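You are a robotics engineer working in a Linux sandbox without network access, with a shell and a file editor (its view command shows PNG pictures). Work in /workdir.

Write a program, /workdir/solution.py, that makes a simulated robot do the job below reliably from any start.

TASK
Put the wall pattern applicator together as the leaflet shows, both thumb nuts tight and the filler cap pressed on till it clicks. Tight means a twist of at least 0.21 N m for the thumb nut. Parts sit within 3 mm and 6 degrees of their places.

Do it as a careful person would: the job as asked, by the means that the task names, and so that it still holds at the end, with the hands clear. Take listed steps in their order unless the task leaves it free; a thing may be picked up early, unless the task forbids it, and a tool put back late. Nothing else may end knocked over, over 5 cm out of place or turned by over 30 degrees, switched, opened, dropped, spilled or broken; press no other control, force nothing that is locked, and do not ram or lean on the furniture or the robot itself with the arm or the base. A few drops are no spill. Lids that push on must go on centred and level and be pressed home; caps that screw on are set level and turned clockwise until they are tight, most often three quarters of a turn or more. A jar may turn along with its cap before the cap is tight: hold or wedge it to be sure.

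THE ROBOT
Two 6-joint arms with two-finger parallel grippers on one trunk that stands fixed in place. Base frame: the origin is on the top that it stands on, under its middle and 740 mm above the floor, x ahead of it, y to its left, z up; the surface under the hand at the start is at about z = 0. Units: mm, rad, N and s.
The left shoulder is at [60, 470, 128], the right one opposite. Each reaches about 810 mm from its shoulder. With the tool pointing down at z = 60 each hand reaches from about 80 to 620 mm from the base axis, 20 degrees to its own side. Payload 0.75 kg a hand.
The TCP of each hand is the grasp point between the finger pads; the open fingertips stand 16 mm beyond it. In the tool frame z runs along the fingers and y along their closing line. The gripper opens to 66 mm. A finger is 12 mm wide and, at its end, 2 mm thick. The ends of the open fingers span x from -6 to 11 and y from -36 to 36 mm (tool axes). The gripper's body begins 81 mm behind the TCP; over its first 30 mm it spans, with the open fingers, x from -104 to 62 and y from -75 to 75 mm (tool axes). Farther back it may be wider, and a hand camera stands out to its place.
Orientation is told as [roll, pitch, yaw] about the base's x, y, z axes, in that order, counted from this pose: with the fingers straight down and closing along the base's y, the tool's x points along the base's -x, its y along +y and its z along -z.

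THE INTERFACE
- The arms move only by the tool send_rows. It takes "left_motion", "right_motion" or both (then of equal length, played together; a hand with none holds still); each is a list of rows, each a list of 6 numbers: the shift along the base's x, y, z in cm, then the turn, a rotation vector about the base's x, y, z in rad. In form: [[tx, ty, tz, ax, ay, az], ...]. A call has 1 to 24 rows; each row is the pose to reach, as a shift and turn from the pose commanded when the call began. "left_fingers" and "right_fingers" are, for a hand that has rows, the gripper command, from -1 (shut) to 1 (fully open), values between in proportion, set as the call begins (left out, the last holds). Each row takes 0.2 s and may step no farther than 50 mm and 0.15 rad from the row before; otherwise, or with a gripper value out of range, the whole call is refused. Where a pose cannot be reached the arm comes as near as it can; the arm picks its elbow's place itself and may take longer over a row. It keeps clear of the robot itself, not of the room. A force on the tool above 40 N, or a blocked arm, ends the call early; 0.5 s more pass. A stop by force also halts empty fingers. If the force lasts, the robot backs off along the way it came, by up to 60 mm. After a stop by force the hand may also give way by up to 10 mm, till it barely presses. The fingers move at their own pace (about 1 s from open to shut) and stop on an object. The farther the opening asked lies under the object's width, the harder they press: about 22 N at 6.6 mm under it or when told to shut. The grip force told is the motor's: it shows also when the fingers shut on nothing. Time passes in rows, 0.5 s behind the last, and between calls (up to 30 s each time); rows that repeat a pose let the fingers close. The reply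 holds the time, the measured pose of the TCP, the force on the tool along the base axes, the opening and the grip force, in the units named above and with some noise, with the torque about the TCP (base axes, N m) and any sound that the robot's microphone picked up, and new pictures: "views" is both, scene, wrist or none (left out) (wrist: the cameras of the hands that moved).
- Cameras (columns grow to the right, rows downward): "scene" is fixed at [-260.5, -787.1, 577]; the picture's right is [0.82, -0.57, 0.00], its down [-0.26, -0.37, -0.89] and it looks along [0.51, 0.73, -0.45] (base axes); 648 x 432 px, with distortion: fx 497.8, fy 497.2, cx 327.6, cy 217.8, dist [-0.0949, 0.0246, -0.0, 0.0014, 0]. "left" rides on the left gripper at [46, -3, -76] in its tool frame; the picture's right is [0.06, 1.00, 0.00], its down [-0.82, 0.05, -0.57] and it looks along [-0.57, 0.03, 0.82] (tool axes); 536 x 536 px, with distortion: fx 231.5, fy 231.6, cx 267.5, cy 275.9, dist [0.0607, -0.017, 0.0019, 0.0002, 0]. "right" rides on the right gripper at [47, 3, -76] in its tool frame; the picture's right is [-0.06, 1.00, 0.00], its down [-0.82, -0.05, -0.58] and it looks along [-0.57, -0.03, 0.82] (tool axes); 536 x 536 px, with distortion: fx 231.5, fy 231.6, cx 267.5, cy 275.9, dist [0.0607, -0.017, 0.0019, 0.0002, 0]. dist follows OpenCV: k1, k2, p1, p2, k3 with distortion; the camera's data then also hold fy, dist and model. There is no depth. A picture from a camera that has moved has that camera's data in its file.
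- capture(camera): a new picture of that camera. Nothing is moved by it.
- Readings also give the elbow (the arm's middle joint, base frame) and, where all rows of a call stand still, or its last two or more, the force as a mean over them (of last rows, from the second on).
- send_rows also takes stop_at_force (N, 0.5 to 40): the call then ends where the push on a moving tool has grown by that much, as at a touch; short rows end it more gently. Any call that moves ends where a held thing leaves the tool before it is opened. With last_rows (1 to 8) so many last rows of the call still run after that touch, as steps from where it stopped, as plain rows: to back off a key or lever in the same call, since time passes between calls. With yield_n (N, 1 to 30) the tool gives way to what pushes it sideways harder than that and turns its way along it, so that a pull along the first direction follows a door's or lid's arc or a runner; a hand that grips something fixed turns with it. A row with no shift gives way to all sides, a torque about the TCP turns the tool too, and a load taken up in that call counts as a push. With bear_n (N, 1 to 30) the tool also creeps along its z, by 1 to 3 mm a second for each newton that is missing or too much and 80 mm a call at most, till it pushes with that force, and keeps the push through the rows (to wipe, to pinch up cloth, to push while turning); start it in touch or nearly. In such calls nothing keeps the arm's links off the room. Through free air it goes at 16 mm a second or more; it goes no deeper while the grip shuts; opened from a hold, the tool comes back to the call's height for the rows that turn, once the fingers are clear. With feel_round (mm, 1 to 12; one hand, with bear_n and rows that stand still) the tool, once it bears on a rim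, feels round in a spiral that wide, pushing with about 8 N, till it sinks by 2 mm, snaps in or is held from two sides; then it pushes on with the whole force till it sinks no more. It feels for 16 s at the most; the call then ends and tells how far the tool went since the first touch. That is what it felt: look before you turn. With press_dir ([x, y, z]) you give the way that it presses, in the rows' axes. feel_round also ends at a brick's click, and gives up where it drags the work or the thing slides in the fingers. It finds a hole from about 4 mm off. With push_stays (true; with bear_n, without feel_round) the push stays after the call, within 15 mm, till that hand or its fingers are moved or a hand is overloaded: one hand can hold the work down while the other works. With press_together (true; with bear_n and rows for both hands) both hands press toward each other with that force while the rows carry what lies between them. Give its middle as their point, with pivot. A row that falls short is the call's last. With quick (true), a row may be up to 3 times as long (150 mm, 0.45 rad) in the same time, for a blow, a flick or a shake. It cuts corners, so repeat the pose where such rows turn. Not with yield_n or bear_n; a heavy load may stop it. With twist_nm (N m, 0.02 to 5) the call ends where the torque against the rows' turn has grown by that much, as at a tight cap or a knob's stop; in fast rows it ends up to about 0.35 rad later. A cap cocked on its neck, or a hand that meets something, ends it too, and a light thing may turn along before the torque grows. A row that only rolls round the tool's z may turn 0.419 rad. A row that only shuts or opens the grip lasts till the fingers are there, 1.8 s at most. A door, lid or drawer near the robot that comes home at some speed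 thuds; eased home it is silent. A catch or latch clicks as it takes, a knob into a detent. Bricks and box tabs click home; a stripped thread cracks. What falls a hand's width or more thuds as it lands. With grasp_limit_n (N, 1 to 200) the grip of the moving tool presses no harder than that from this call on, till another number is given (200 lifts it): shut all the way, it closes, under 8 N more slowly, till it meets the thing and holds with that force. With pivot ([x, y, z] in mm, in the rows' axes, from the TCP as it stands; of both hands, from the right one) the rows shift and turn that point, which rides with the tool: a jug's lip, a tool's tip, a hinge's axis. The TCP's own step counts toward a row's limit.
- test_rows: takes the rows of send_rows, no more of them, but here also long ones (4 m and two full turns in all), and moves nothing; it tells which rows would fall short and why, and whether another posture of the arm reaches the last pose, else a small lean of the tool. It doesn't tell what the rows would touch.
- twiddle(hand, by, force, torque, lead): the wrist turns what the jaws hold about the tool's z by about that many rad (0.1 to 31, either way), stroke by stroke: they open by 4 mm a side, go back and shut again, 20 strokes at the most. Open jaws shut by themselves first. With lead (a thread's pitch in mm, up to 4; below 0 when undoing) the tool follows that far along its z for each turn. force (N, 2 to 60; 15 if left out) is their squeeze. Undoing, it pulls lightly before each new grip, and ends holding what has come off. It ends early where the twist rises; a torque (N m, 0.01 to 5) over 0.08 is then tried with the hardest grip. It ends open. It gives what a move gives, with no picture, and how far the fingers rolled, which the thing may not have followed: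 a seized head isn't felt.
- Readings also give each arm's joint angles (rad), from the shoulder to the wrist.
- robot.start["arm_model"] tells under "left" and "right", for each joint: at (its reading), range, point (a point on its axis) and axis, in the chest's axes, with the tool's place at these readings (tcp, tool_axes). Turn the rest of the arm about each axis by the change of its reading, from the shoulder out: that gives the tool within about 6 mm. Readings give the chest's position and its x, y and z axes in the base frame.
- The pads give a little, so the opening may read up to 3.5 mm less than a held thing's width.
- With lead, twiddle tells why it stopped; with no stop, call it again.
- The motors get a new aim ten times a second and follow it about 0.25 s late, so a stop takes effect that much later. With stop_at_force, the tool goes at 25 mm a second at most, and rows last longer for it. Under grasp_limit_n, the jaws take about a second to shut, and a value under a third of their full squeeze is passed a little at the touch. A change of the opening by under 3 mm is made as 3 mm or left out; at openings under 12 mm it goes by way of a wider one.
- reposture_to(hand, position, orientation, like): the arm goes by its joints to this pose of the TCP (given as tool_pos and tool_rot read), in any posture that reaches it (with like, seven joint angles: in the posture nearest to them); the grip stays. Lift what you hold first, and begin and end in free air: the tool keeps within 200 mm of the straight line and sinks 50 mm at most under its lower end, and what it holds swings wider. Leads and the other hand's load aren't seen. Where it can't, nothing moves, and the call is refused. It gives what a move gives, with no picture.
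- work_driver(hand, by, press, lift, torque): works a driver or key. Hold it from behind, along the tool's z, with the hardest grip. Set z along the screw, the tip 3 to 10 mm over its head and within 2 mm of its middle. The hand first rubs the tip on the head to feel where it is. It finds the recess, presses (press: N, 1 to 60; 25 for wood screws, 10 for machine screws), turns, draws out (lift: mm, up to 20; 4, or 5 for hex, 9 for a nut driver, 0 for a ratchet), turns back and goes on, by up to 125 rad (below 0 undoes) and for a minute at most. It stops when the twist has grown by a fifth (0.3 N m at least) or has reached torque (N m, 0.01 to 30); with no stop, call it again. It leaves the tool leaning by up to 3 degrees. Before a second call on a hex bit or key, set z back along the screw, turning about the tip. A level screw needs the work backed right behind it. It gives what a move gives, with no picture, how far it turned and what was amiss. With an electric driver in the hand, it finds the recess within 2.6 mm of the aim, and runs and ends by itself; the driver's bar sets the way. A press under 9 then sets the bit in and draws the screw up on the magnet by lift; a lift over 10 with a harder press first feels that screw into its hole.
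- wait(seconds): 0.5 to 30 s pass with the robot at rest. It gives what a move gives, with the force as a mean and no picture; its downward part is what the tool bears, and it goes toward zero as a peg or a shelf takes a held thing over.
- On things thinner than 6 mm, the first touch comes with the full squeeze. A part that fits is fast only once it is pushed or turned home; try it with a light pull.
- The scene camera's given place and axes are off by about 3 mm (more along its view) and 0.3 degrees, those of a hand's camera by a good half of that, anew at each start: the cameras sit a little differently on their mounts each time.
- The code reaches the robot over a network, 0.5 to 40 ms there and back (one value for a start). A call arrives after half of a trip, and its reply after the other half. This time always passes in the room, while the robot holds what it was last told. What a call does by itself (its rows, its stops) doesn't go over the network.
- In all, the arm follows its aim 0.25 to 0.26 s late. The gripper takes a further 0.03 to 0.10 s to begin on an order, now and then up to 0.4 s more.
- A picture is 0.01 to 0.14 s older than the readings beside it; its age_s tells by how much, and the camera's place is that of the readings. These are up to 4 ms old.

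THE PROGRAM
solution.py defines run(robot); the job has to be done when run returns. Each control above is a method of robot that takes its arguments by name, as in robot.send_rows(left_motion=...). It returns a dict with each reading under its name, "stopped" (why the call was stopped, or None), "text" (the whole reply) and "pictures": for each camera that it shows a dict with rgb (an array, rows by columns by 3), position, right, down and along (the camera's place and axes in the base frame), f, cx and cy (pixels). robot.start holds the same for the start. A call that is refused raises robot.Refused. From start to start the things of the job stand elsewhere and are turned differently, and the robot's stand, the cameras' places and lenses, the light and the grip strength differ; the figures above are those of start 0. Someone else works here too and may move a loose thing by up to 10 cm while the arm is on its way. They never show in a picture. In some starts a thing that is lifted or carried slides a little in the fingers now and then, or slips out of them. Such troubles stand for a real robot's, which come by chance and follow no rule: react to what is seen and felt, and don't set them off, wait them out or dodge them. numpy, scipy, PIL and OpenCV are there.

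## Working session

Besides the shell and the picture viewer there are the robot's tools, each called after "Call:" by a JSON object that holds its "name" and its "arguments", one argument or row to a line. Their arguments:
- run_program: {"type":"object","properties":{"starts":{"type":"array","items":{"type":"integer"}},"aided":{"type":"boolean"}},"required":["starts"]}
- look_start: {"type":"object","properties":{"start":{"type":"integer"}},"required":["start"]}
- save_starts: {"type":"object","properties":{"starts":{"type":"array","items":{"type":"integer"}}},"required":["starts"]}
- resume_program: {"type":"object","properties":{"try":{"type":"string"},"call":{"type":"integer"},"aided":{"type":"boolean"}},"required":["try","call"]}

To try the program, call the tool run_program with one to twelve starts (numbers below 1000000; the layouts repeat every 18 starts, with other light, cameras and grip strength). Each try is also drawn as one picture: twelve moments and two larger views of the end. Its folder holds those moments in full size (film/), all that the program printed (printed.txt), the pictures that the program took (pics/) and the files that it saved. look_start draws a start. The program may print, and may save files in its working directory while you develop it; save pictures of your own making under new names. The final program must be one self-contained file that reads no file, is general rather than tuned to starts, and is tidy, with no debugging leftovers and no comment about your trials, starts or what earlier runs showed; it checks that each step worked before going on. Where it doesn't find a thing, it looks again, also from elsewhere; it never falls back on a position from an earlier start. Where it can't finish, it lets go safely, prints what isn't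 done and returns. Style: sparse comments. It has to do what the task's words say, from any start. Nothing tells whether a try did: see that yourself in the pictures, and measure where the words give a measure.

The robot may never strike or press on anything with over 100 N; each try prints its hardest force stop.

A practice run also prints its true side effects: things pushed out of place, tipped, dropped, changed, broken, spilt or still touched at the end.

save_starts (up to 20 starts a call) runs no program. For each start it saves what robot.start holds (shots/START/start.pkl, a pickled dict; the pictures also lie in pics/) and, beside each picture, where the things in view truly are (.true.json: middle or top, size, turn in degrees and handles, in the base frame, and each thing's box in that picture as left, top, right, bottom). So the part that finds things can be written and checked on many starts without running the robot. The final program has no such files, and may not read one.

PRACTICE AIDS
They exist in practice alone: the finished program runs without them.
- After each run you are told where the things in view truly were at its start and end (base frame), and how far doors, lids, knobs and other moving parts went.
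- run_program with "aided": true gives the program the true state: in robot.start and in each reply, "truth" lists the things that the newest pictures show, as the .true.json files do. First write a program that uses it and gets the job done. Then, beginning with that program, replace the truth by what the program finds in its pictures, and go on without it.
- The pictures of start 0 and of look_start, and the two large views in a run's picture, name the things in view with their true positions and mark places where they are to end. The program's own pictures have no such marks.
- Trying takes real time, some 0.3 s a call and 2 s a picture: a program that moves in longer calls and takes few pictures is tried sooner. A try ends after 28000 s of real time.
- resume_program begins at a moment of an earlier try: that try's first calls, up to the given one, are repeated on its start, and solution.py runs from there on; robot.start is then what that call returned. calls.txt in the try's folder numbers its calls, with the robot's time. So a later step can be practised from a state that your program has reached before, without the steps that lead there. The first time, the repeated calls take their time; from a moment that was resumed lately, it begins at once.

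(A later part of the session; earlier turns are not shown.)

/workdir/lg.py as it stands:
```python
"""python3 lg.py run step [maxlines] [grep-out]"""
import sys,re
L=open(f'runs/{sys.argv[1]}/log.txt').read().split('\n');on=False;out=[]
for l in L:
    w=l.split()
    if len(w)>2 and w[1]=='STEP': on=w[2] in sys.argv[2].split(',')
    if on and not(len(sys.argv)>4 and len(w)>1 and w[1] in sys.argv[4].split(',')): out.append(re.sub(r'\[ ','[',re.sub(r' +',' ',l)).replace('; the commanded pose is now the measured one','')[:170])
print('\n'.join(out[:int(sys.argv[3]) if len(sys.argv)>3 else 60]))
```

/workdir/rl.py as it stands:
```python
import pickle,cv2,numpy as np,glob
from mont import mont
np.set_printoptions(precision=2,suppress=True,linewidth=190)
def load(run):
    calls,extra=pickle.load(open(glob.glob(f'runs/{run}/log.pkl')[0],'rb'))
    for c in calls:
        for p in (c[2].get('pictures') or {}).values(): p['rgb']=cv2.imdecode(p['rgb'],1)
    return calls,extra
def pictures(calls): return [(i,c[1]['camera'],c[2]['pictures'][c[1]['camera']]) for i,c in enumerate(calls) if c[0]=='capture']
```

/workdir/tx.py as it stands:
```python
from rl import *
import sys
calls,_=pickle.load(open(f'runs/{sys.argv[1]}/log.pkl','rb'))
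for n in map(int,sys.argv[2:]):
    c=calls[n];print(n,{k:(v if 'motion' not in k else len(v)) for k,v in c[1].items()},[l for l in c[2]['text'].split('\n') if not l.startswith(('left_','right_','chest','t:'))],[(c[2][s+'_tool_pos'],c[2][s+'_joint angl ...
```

```bash
cd /workdir && python3 lg.py 029_start240 0,1 400 frame,pick,aligned,entered,slide?,load | cut -c1-150 | awk '$1>=114 && $1<=200'; python3 tx.py 029_start240 175 565 588 | cut -c1-420; python3 lg.py 029_start235 2 400 frame,pick,aligned,entered,slide?,load | cut -c1-150 | awk '$1>=276 && $1<=320';  python3 tx.py 029_start235 293 362 423 | cut -c1-420; python3 tx.py 029_start242 716 | cut -c1-420; python3 lg.py 029_start242 10 400 frame,pick,aligned,entered,slide?,load | cut -c1-150 | awk '$1>=660 && $1<=730'
```

```text
114 TROUBLE bearing block dropped for the test
125 found bearing block 0.99 [42.79 -49.5 10.01] [-1. 0. -0.] bearing block [45.0, -47.0, 10.0] yaw 75.0 tilt 90
125 plan bearing block False right [-0.68 -0. -0.73] 2.61 [122.22 -56.15 3.42] [-0.34 0. 0.94]
129 last [0.83 1. ] [-0.04 0.07 0.26] [53.64 -52.7 10.06] bearing block [45.0, -47.0, 10.0] yaw 75.0 tilt 90
129 plan bearing block False left [0.29 0. -0.96] 2.14 [173. 200. 10.] [-1. 0. 0.]
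136 last [0.89 0.98] [-0.01 0.21 0.2 ] [29.94 -45.68 8.56] bearing block [45.0, -47.0, 10.0] yaw 75.0 tilt 90
136 plan bearing block False right [-0.68 0.02 -0.74] 2.58 [122.22 -56.15 3.42] [-0.34 0. 0.94]
143 last [0.77 0.9 ] [-0.02 0.01 -0.01] [55.25 -53.22 9.96] bearing block [45.0, -47.0, 10.0] yaw 75.0 tilt 90
143 plan bearing block False left [0.34 -0. -0.94] 2.20 [173. 200. 10.] [-1. 0. 0.]
150 last [0.87 0.96] [-0.13 -0.13 0.28] [29.9 -45.49 8.93] bearing block [45.0, -47.0, 10.0] yaw 75.0 tilt 90
150 plan bearing block False right [-0.68 0.02 -0.73] 2.59 [122.22 -56.15 3.42] [-0.34 0. 0.94]
157 last [0.81 0.61] [0.44 -0.09 0.41] [52.98 -52.57 7.74] bearing block [45.0, -47.0, 10.0] yaw 75.0 tilt 90
157 plan bearing block False left [0.35 0. -0.94] 2.20 [173. 200. 10.] [-1. 0. 0.]
164 last [0.93 0.97] [-0.08 -0. 0.26] [30.05 -45.71 9.3 ] bearing block [45.0, -47.0, 10.0] yaw 75.0 tilt 90
164 plan bearing block False right [-0.68 0.03 -0.73] 2.59 [122.22 -56.15 3.42] [-0.34 0. 0.94]
171 last [0.82 0.98] [-0.04 0.07 0.23] [53.6 -52.79 10.02] bearing block [45.0, -47.0, 10.0] yaw 75.0 tilt 90
171 plan bearing block False right [-0.6 -0. -0.8] 4.13 [227. -180. 10.] [-1. 0. 0.]
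175 TROUBLE bearing block the arm fell short
178 plan bearing block False left [0.29 0. -0.96] 2.13 [173. 200. 10.] [-1. 0. 0.]
185 last [0.91 0.98] [-0.08 0.03 0.27] [29.94 -45.61 8.85] bearing block [45.0, -47.0, 10.0] yaw 75.0 tilt 90
185 plan bearing block False left [-0.68 0.03 -0.74] 2.72 [122.22 76.15 3.42] [-0.34 0. 0.94]
190 last [0.65 0.98] [0.11 -0.03 0.13] [54.79 -52.3 7.76] bearing block [45.0, -47.0, 10.0] yaw 75.0 tilt 90
190 plan bearing block False left [0.3 0.01 -0.95] 2.04 [173. 200. 10.] [-1. 0. 0.]
195 last [0.89 0.98] [-0.1 0.15 0.36] [29.99 -45.54 8.24] bearing block [45.0, -47.0, 10.0] yaw 75.0 tilt 90
195 plan bearing block False left [-0.67 0.01 -0.74] 2.71 [122.22 76.15 3.42] [-0.34 0. 0.94]
200 last [0.77 1. ] [0.02 -0.03 -0.03] [54.55 -52.1 9.52] bearing block [45.0, -47.0, 10.0] yaw 75.0 tilt 90
200 plan bearing block False left [0.3 0.01 -0.95] 2.16 [173. 200. 10.] [-1. 0. 0.]
175 {'right_motion': 10} ["right hand out of reach, approached as far as the arm can: row 1 (row 1: the arm would meet the robot's body; short by 9.0 mm and 0.0 rad)", "right joints allow a turn about the tool's z of: [0.698, 0.0]"] [([56.7, -40.1, 45.5], [1.276, 0.37, 0.0, 1.88, 0.855, 1.012, -2.065])]
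565 {'left_motion': 4} ["left hand out of reach, approached as far as the arm can: row 3 (row 3: the arm would meet the robot's body; short by 5.0 mm and 0.017 rad)", "left joints allow a turn about the tool's z of: [0.873, 0.0]"] [([50.8, -47.8, 48.8], [1.468, 0.726, 0.0, 1.098, 0.319, 1.431, 1.084])]
588 {'right_motion': 4} ["right hand out of reach, approached as far as the arm can: row 2 (row 2: the arm would meet the robot's body; short by 6.0 mm and 0.0 rad)", "right joints allow a turn about the tool's z of: [1.571, -4.363]"] [([52.0, -44.5, 56.9], [1.403, 0.3, 0.0, 1.824, 0.494, 0.984, 1.447])]
276 TROUBLE bearing block dropped for the test
286 found bearing block 0.91 [62.06 6.55 9.99] [-1. -0. -0.] bearing block [66.0, 9.0, 10.0] yaw -43.0 tilt 90
286 plan bearing block False left [-0.77 0. -0.64] 3.40 [120. 120. 0.] [0. 0. 1.]
291 last [0.84 0.85] [0.1 0.17 0.22] [52.84 -1.48 11.11] bearing block [66.0, 9.0, 10.0] yaw -43.0 tilt 90
291 plan bearing block False left [-0.76 0. -0.65] 2.92 [120. 120. 0.] [0. 0. 1.]
293 TROUBLE bearing block the arm fell short
296 plan bearing block False left [-0.76 0. -0.65] 4.44 [120. 120. 0.] [0. 0. 1.]
300 last [0.8 0.91] [0.06 0.15 0.27] [52.97 -1.2 11.02] bearing block [66.0, 9.0, 10.0] yaw -43.0 tilt 90
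300 plan bearing block False left [-0.76 -0. -0.65] 4.42 [160. 120. 0.] [0. 0. 1.]
302 TROUBLE bearing block the arm fell short
305 plan bearing block False left [-0.76 -0. -0.65] 5.94 [120. 120. 0.] [0. 0. 1.]
309 last [0.79 0.85] [0.32 0.36 0.22] [52.29 -1.56 10.79] bearing block [66.0, 9.0, 10.0] yaw -43.0 tilt 90
309 plan bearing block False left [-0.76 -0. -0.65] 5.90 [120. 120. 0.] [0. 0. 1.]
311 TROUBLE bearing block the arm fell short
314 plan bearing block False left [-0.76 -0. -0.65] 7.44 [120. 120. 0.] [0. 0. 1.]
318 last [0.81 0.86] [0.17 0.13 0.06] [52.88 -1.48 11.05] bearing block [66.0, 9.0, 10.0] yaw -43.0 tilt 90
318 plan bearing block False left [0.67 0. -0.74] 3.44 [160. 0. 0.] [0. 0. 1.]
293 {'left_motion': 4} ["left hand out of reach, approached as far as the arm can: row 2 (row 2: the arm would meet the robot's body; short by 8.0 mm and 0.0 rad)", "left joints allow a turn about the tool's z of: [0.873, -0.524]"] [([71.0, 23.2, 51.1], [1.251, 0.3, 0.0, 2.053, 1.222, 0.766, -2.124])]
362 {'right_motion': 4} ["right hand out of reach, approached as far as the arm can: row 1 (row 1: the arm would meet the robot's body; short by 12.0 mm and 0.017 rad)", "right joints allow a turn about the tool's z of: [2.269, -3.665]"] [([65.8, 21.1, 45.7], [1.47, 0.74, 0.0, 1.082, 0.222, 1.566, 0.654])]
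423 {'left_motion': 4} ["left hand out of reach, approached as far as the arm can: row 1 (row 1: the arm would meet the robot's body; short by 4.0 mm and 0.0 rad)", "left joints allow a turn about the tool's z of: [0.873, -0.349]"] [([69.4, 24.8, 51.2], [1.265, 0.29, 0.0, 2.042, 1.15, 0.752, -2.053])]
716 {'right_motion': 21} ["right hand out of reach, approached as far as the arm can: row 14 (row 14: the arm would meet the robot's body; short by 25.0 mm and 0.0 rad)", "right joints allow a turn about the tool's z of: [1.222, -0.175]", 'the right forearm leant on something, up to 47 N', 'hardest press of base, trunk or arm so far: 47 N', 'stops so far: 1', "stopped in row 15 (right hand): the arm was blocked (fore
669 found keeper bar 1.01 [85.06 120.09 5.15] [-0. -0.01 1. ] keeper bar [79.0, 121.0, 5.0] yaw -177.0 tilt 0
669 plan keeper bar True left [-0. 0.01 -1. ] 0.10 [321.67 187.43 70. ] [0. 0. 1.]
673 last [0.88 0.92] [-0.03 -0.02 0.31] [83.58 120.52 1.1 ] keeper bar [79.0, 121.0, 5.0] yaw -177.0 tilt 0
673 plan keeper bar True left [-0.01 -0.07 -1. ] 0.10 [321.67 187.43 70. ] [0. 0. 1.]
681 down 0.39 7.00
682 gripped 19.20 24.70 [-0.51 2.73 0.05 -0. -0. -0. ] [1.3 -0.3 7.7]
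695 sunk [0.1 0.55 1.44 0.16 0.07 -0.24] [0.4 0. 1.4]
699 seen keeper bar score 0.98/112 [-0.98 -0.03 0.58 -0.06 -0.4 -0.02]
699 truth keeper bar [316.0, 187.0, 75.0] yaw -90.0 tilt 0
```

```bash
cd /workdir && wc -l p/*.py
```

```text
  136 p/0_base.py
  208 p/1_arm.py
  345 p/2_view.py
  111 p/3_parts.py
   99 p/4_calib.py
  172 p/5_plan.py
  129 p/6_find.py
  341 p/7_job.py
  408 p/7_job2.py
   17 p/8_run.py
 1966 total
```

```bash
cd /workdir && cat p/0_base.py p/1_arm.py
```

```text
"""Assembles the wall pattern applicator with two arms and their wrist cameras.

Lengths are in mm, angles in rad, poses are 4x4 matrices in the base frame.
"""
import copy
import itertools
import math
import re
from collections import namedtuple
from contextlib import suppress
from functools import cached_property, lru_cache

import cv2
import numpy as np
from scipy.optimize import least_squares
from scipy.spatial import ConvexHull, KDTree
from scipy.spatial.transform import Rotation

X, Y, Z = np.eye(3)
DEG = math.pi / 180
norm = np.linalg.norm


class Trouble(Exception):
    """A step did not work out."""


# ---------------------------------------------------------------- poses

def shift(x=0.0, y=0.0, z=0.0):
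    M = np.eye(4)
    M[:3, 3] = x, y, z
    return M


def turn(vector):
    M = np.eye(4)
    M[:3, :3] = cv2.Rodrigues(np.array(vector, float))[0]
    return M


def exp(d):
    M = turn(d[3:])
    M[:3, 3] = d[:3]
    return M


def log(M):
    return np.r_[M[:3, 3], Rotation.from_matrix(M[:3, :3]).as_rotvec()]


def inv(M):
    N = np.eye(4)
    N[:3, :3] = M[:3, :3].T
    N[:3, 3] = -M[:3, 3] @ M[:3, :3]
    return N


def apply(M, points):
    return np.asarray(points, float) @ M[:3, :3].T + M[:3, 3]


def placed(M, point):
    """The orientation of M at another point."""
    N = M.copy()
    N[:3, 3] = point
    return N


def apart(A, B):
    """Distance and angle between two poses."""
    cos = (np.sum(A[:3, :3] * B[:3, :3]) - 1) / 2
    return norm(A[:3, 3] - B[:3, 3]), math.acos(min(1, max(-1, cos)))


DOWN = turn(math.pi * Y)


# ---------------------------------------------------------------- kinematics

SIDE = {"left": -1, "right": 1}
UPPER, FORE, HAND = math.hypot(59.5, 300), 300.0, 199.8
CRANK = math.atan2(59.5, 300)
LOW = np.array([-3.0, -1.75, 0.33, -2.9, 0.25, -2.97])
HIGH = np.array([3.0, 1.2, 3.03, 2.9, 2.15, 2.97])
STIFFNESS = np.array([43, 265, 190, 78, 37, 10.4])  # N m per rad


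def shoulder(side):
    return np.array([60.0, -470.0 * SIDE[side], 128.0])


def forward(side, q):
    s = SIDE[side]
    return (shift(*shoulder(side)) @ turn(s * q[0] * Z) @ turn(q[1] * Y) @ shift(59.5, 0, 300)
            @ turn(q[2] * Y) @ shift(z=FORE) @ turn(s * q[3] * Z) @ turn(q[4] * Y)
            @ turn(s * q[5] * Z) @ shift(z=HAND))


def inverse(side, M):
    s = SIDE[side]
    x, y, z = M[:3, 3] - HAND * M[:3, 2] - shoulder(side)
    cos = (x * x + y * y + z * z - UPPER ** 2 - FORE ** 2) / (2 * UPPER * FORE)
    if abs(cos) > 1:
        return None
    bend, waist = math.acos(cos), math.atan2(y, x)
    lift = math.atan2(math.hypot(x, y), z) - math.atan2(FORE * math.sin(bend), UPPER + FORE * cos)
    ca, sa, cb, sb = math.cos(waist), math.sin(waist), math.cos(lift + bend), math.sin(lift + bend)
    W = np.array([[ca * cb, sa * cb, -sb], [-sa, ca, 0], [ca * sb, sa * sb, cb]]) @ M[:3, :3]
    return np.array([s * waist, lift - CRANK, bend + CRANK, s * math.atan2(W[1, 2], W[0, 2]),
                     math.acos(min(1, max(-1, W[2, 2]))), s * math.atan2(W[2, 1], -W[2, 0])])


def levers(q):
    """How far the upper arm, the forearm and the hand each reach out."""
    pitch = q[1] + q[2]
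    return np.array([UPPER * math.sin(q[1] + CRANK), FORE * math.sin(pitch),
                     HAND * (math.sin(pitch) * math.cos(q[4]) + math.cos(pitch) * math.cos(q[3]) * math.sin(q[4]))])


def ordinary(side, q):
    """Whether the hand hangs low and the joints keep away from where the robot would pick another posture."""
    tool = forward(side, q)
    return tool[2, 2] < -0.45 and tool[2, 3] < 420 and q[2] > 0.5 and levers(q)[:2].sum() > 90


def sag(q):
    """How far each joint's aim has to lead it to bear the arm's weight."""
    upper, fore, hand = levers(q)
    return -1e-5 * np.array([0, 6.4 * upper + 2.9 * fore + 1.1 * hand, 3.6 * fore + 1.7 * hand, 0, 3.3 * hand, 0])


def friction(q):
    """Half of each joint's dead band; it grows with the load on the joint."""
    upper, fore, _ = levers(q)
    return 1e-3 * np.array([5.2, 1.5 + 0.023 * max(upper + fore, 150), 1.3 + 0.026 * max(fore, 120), 2.5, 2.0, 3.0])


# ---------------------------------------------------------------- one arm

HOP = [(9, 2), (16, 6), (16, 6), (11, 3), (7, 0), (3, 0), (1, 0), (0, 0), (0, 0), (0, 0)]


def way_out(tool):
    """The most upward direction that runs along the pads; beside an arm's foot, back along the fingers."""
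    if min(norm((tool[:3, 3] - shoulder(side))[:2]) for side in SIDE) < 148:
        return -tool[:3, 2]
    way = Z - tool[2, 1] * tool[:3, 1] - 0.01 * tool[:3, 2]
    return way / norm(way)


class Arm:
    """Moves one arm by its true, calibrated tool pose, making up for the joints' friction."""

    def __init__(self, robot, side):
        self.robot, self.side, self.clicked = robot, side, False
        self.read(robot.start)
        self.command = placed(DOWN, forward(side, self.q + sag(self.q))[:3, 3])
        self.checks = 2  # how many moves have borne out the commanded pose
        self.fix = np.zeros(15)  # joint offsets, base shift, flange error
        self.sightings = []
        self.mount = inv(self.reading) @ camera_pose(robot.start["pictures"][side])
        self.load = self.hold = None  # the part in the fingers and how it was taken
        self.held = self.origin = None  # its pose in the tool's axes and where it came from
        self.parked = False

    def read(self, reply):
        side = self.side
        M = shift(*reply[side + "_tool_pos"])
        M[:3, :3] = Rotation.from_euler("xyz", reply[side + "_tool_rot"]).as_matrix()
        self.reading = M @ DOWN
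        self.q = np.delete(reply[side + "_joint angles"], 2)
        finer = inverse(side, self.reading)
        if finer is not None and np.abs(finer - self.q).max() < 0.01:
            self.q = finer
        self.width = reply[side + "_gripper_width"]
        self.squeeze = reply[side + "_gripper_force"]
        self.force = np.array(reply[side + "_contact_force"])
        self.stopped, self.text = reply["stopped"], reply["text"]
        if heard := re.search("heard:.*(snap|click|pop)", self.text):
            self.clicked = heard[1] != "pop"

    def tool(self, q=None, fix=None):
        q = self.q if q is None else q
        fix = self.fix if fix is None else fix
        return shift(*fix[6:9]) @ forward(self.side, q + fix[:6]) @ exp(fix[9:])

    def solve(self, M, slack=0.0):
        """Joint readings that put the tool at M, or None."""
        q = inverse(self.side, shift(*-self.fix[6:9]) @ M @ inv(exp(self.fix[9:])))
        if q is None:
            return None
        q -= self.fix[:6]
        return q if (q > LOW - slack).all() and (q < HIGH + slack).all() else None

    def aim(self):
        aim = inverse(self.side, self.command)
        return self.q + sag(self.q) if aim is None else aim

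    def send(self, poses, opening=None, **options):
        start, self.command = self.command, poses[-1]
        options[self.side + "_motion"] = [[float(v) for v in (*(M - start)[:3, 3] / 10, *log(M @ inv(start))[3:])]
                                          for M in poses]
        if opening is not None:
            options[self.side + "_fingers"] = float(np.clip(opening / 33 - 1, -1, 1))
        try:
            self.read(self.robot.send_rows(**options))
        except self.robot.Refused as refusal:
            self.command = start
            raise Trouble(str(refusal)) from None
        short = self.stopped or "out of reach" in self.text
        if short or "feel_round" in options:
            self.rebase()
        if self.load:
            self.load.pose = self.tool() @ self.held
            if self.width < self.hold.width - 5 or "left the tool" in str(self.stopped):
                self.load.known, self.load = False, None
                raise Trouble("it slipped out of the fingers")
        if short and "feel_round" not in options:
            raise Trouble(self.stopped or "the arm fell short")

    def rebase(self):
        """Takes note that the robot now holds the arm where it is."""
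        self.command, self.checks = forward(self.side, self.q + sag(self.q)), 1

    def play(self, aims, **options):
        """Sends the joints' aims as rows, with more rows between those that lie too far apart."""
        last, poses = self.aim(), []
        for aim in aims:
            distance, angle = apart(poses[-1] if poses else self.command, forward(self.side, aim))
            n = 1 + int(max(distance / 46, angle / 0.138))
            poses += [forward(self.side, last + (aim - last) * (k + 1) / n) for k in range(n)]
            last = aim
        for k in range(0, len(poses), 24):
            self.send(poses[k:k + 24], **options)

    def relax(self, **options):
        self.play([self.q + sag(self.q)], **options)

    def follow(self, path, **options):
        """Runs through joint vectors, one a row, each joint's aim leading it by its friction."""
        start = mark = self.q
        way, aims = np.zeros(6), []
        lead = np.clip(self.aim() - start - sag(start), -friction(start), friction(start))
        for q in path:
            moving = np.abs(q - mark) > 2e-4
            way = np.where(moving, np.sign(q - mark), way)
            mark = np.where(moving, q, mark)
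            lead = np.where(moving, way * friction(q), lead)
            aims.append(q + sag(q) + lead)
        self.play(aims, **options)
        slid = (way * (self.q - start) > 3e-4) | (np.abs(np.array(path) - start).max(0) > 0.02)
        self.checks += slid.sum() / 6
        self.command = forward(self.side, aims[-1] + slid * (self.q - path[-1]) / min(max(self.checks, 1), 6))

    def paced(self, way, step):
        """Samples way(0..1) into rows of at most step mm that ease out at the end."""
        ts = np.linspace(0, 1, 13)
        poses = [self.tool(way(t)) for t in ts]
        gaps = [apart(a, b) for a, b in zip(poses, poses[1:])]
        run = np.r_[0, np.cumsum([max(d / step, a / 0.1) + 1e-9 for d, a in gaps])]
        ease = min(0.7, run[-1] / 2)
        marks = np.linspace(0, run[-1] - ease, math.ceil(run[-1] - ease) + 1)[1:]
        return [way(t) for t in np.interp([*marks, run[-1] - 0.3 * ease, run[-1], run[-1]], run, ts)]

    def straight(self, start, goal, step=30):
        twist = log(goal @ inv(start))[3:]

        def way(t):
            q = self.solve(placed(turn(t * twist) @ start, (1 - t) * start[:3, 3] + t * goal[:3, 3]), 0.07)
            if q is None:
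                raise Trouble("out of reach")
            return q
        return self.paced(way, step)

    def line(self, goal, step=30, **options):
        self.follow(self.straight(self.tool(), goal, step), **options)

    def arc(self, start, goal):
        return self.paced(lambda t: start + t * (goal - start), 36)

    def swing(self, q, **options):
        self.follow(self.arc(self.q, q), **options)

    def step(self, shifts, twist=(0, 0, 0), **options):
        """Rows as plain shifts of the commanded pose."""
        turned = placed(turn(twist) @ self.command, self.command[:3, 3])
        self.send([shift(*move) @ turned for move in shifts], **options)

    def slide(self, move, **options):
        n = min(20, 1 + int(norm(move) / 2.5))
        self.step([move * min(1, (k + 1) / n) for k in range(n + 2)], **options)

    def meets(self, way=Z):
        """Whether something pushes the tool that way by more than the joints' friction."""
        return self.force @ way > 18

    def lower(self, distance):
        """Goes down in short steps and stops at a resistance."""
        n = math.ceil(distance / 3.5)
        for _ in range(n):
            if not self.meets():
                self.slide(-distance / n * Z)

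    def align(self, goal, at=(0, 0, 0), within=0.5, angle=0.02, tries=6):
        """Corrects the pose by hops that always end the same way, which leaves the joints' friction the same."""
        side = turn(heading(self, goal[:3, 3]) * Z)[:3, 1]
        for k in range(tries):
            tool = self.tool()
            twist = log(goal @ inv(tool))[3:]
            miss = apply(goal, at) - apply(tool, at)
            if k and norm(miss * [1, 1, 0.3]) < within + 0.08 * k and (norm(twist) < angle or k > 3):
                break
            twist *= norm(twist) > 0.8 * angle and k in (1, 3)
            move = (0.7 if k > 1 else 1) * miss - np.cross(twist, tool[:3, :3] @ at) + 3 * (k == 0) * Z
            self.step([move + up * Z + aside * side for up, aside in HOP], twist)
        return apply(self.tool(), at) - apply(goal, at)

    def withdraw(self, distance, way=None):
        tool = self.tool()
        goal = shift(*distance * (way_out(tool) if way is None else way)) @ tool
        self.line(tool @ shift(z=-distance) if self.solve(goal, 0.07) is None else goal, 12)

    def roll(self, angle, pace, **options):
        """Turns about the tool's axis, clockwise as seen from the wrist for a positive angle."""
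        n = max(1, math.ceil(abs(angle) / pace))
        self.send([self.command @ turn(angle * (k + 1) / n * Z) for k in range(n)], **options)

    def tighten(self, torque):
        """Twists what the fingers hold clockwise; tells whether it took that torque. The fingers end open."""
        self.read(self.robot.twiddle(hand=self.side, by=1.2, force=60, torque=torque, lead=1.0))
        self.rebase()
        return "rose to the torque" in self.text

    def spring(self, at, force):
        """The change of the joints' aims that makes this point of the tool push with that force."""
        point = apply(self.tool(), at)
        return np.array([(apply(self.tool(self.q + 1e-4 * e), at) - point) @ force * 10 for e in np.eye(6)]) / STIFFNESS

    def grip(self, opening, **options):
        self.send([self.command], opening, **options)

    def look(self):
        return View(self, self.robot.capture(camera=self.side)["pictures"][self.side])
```

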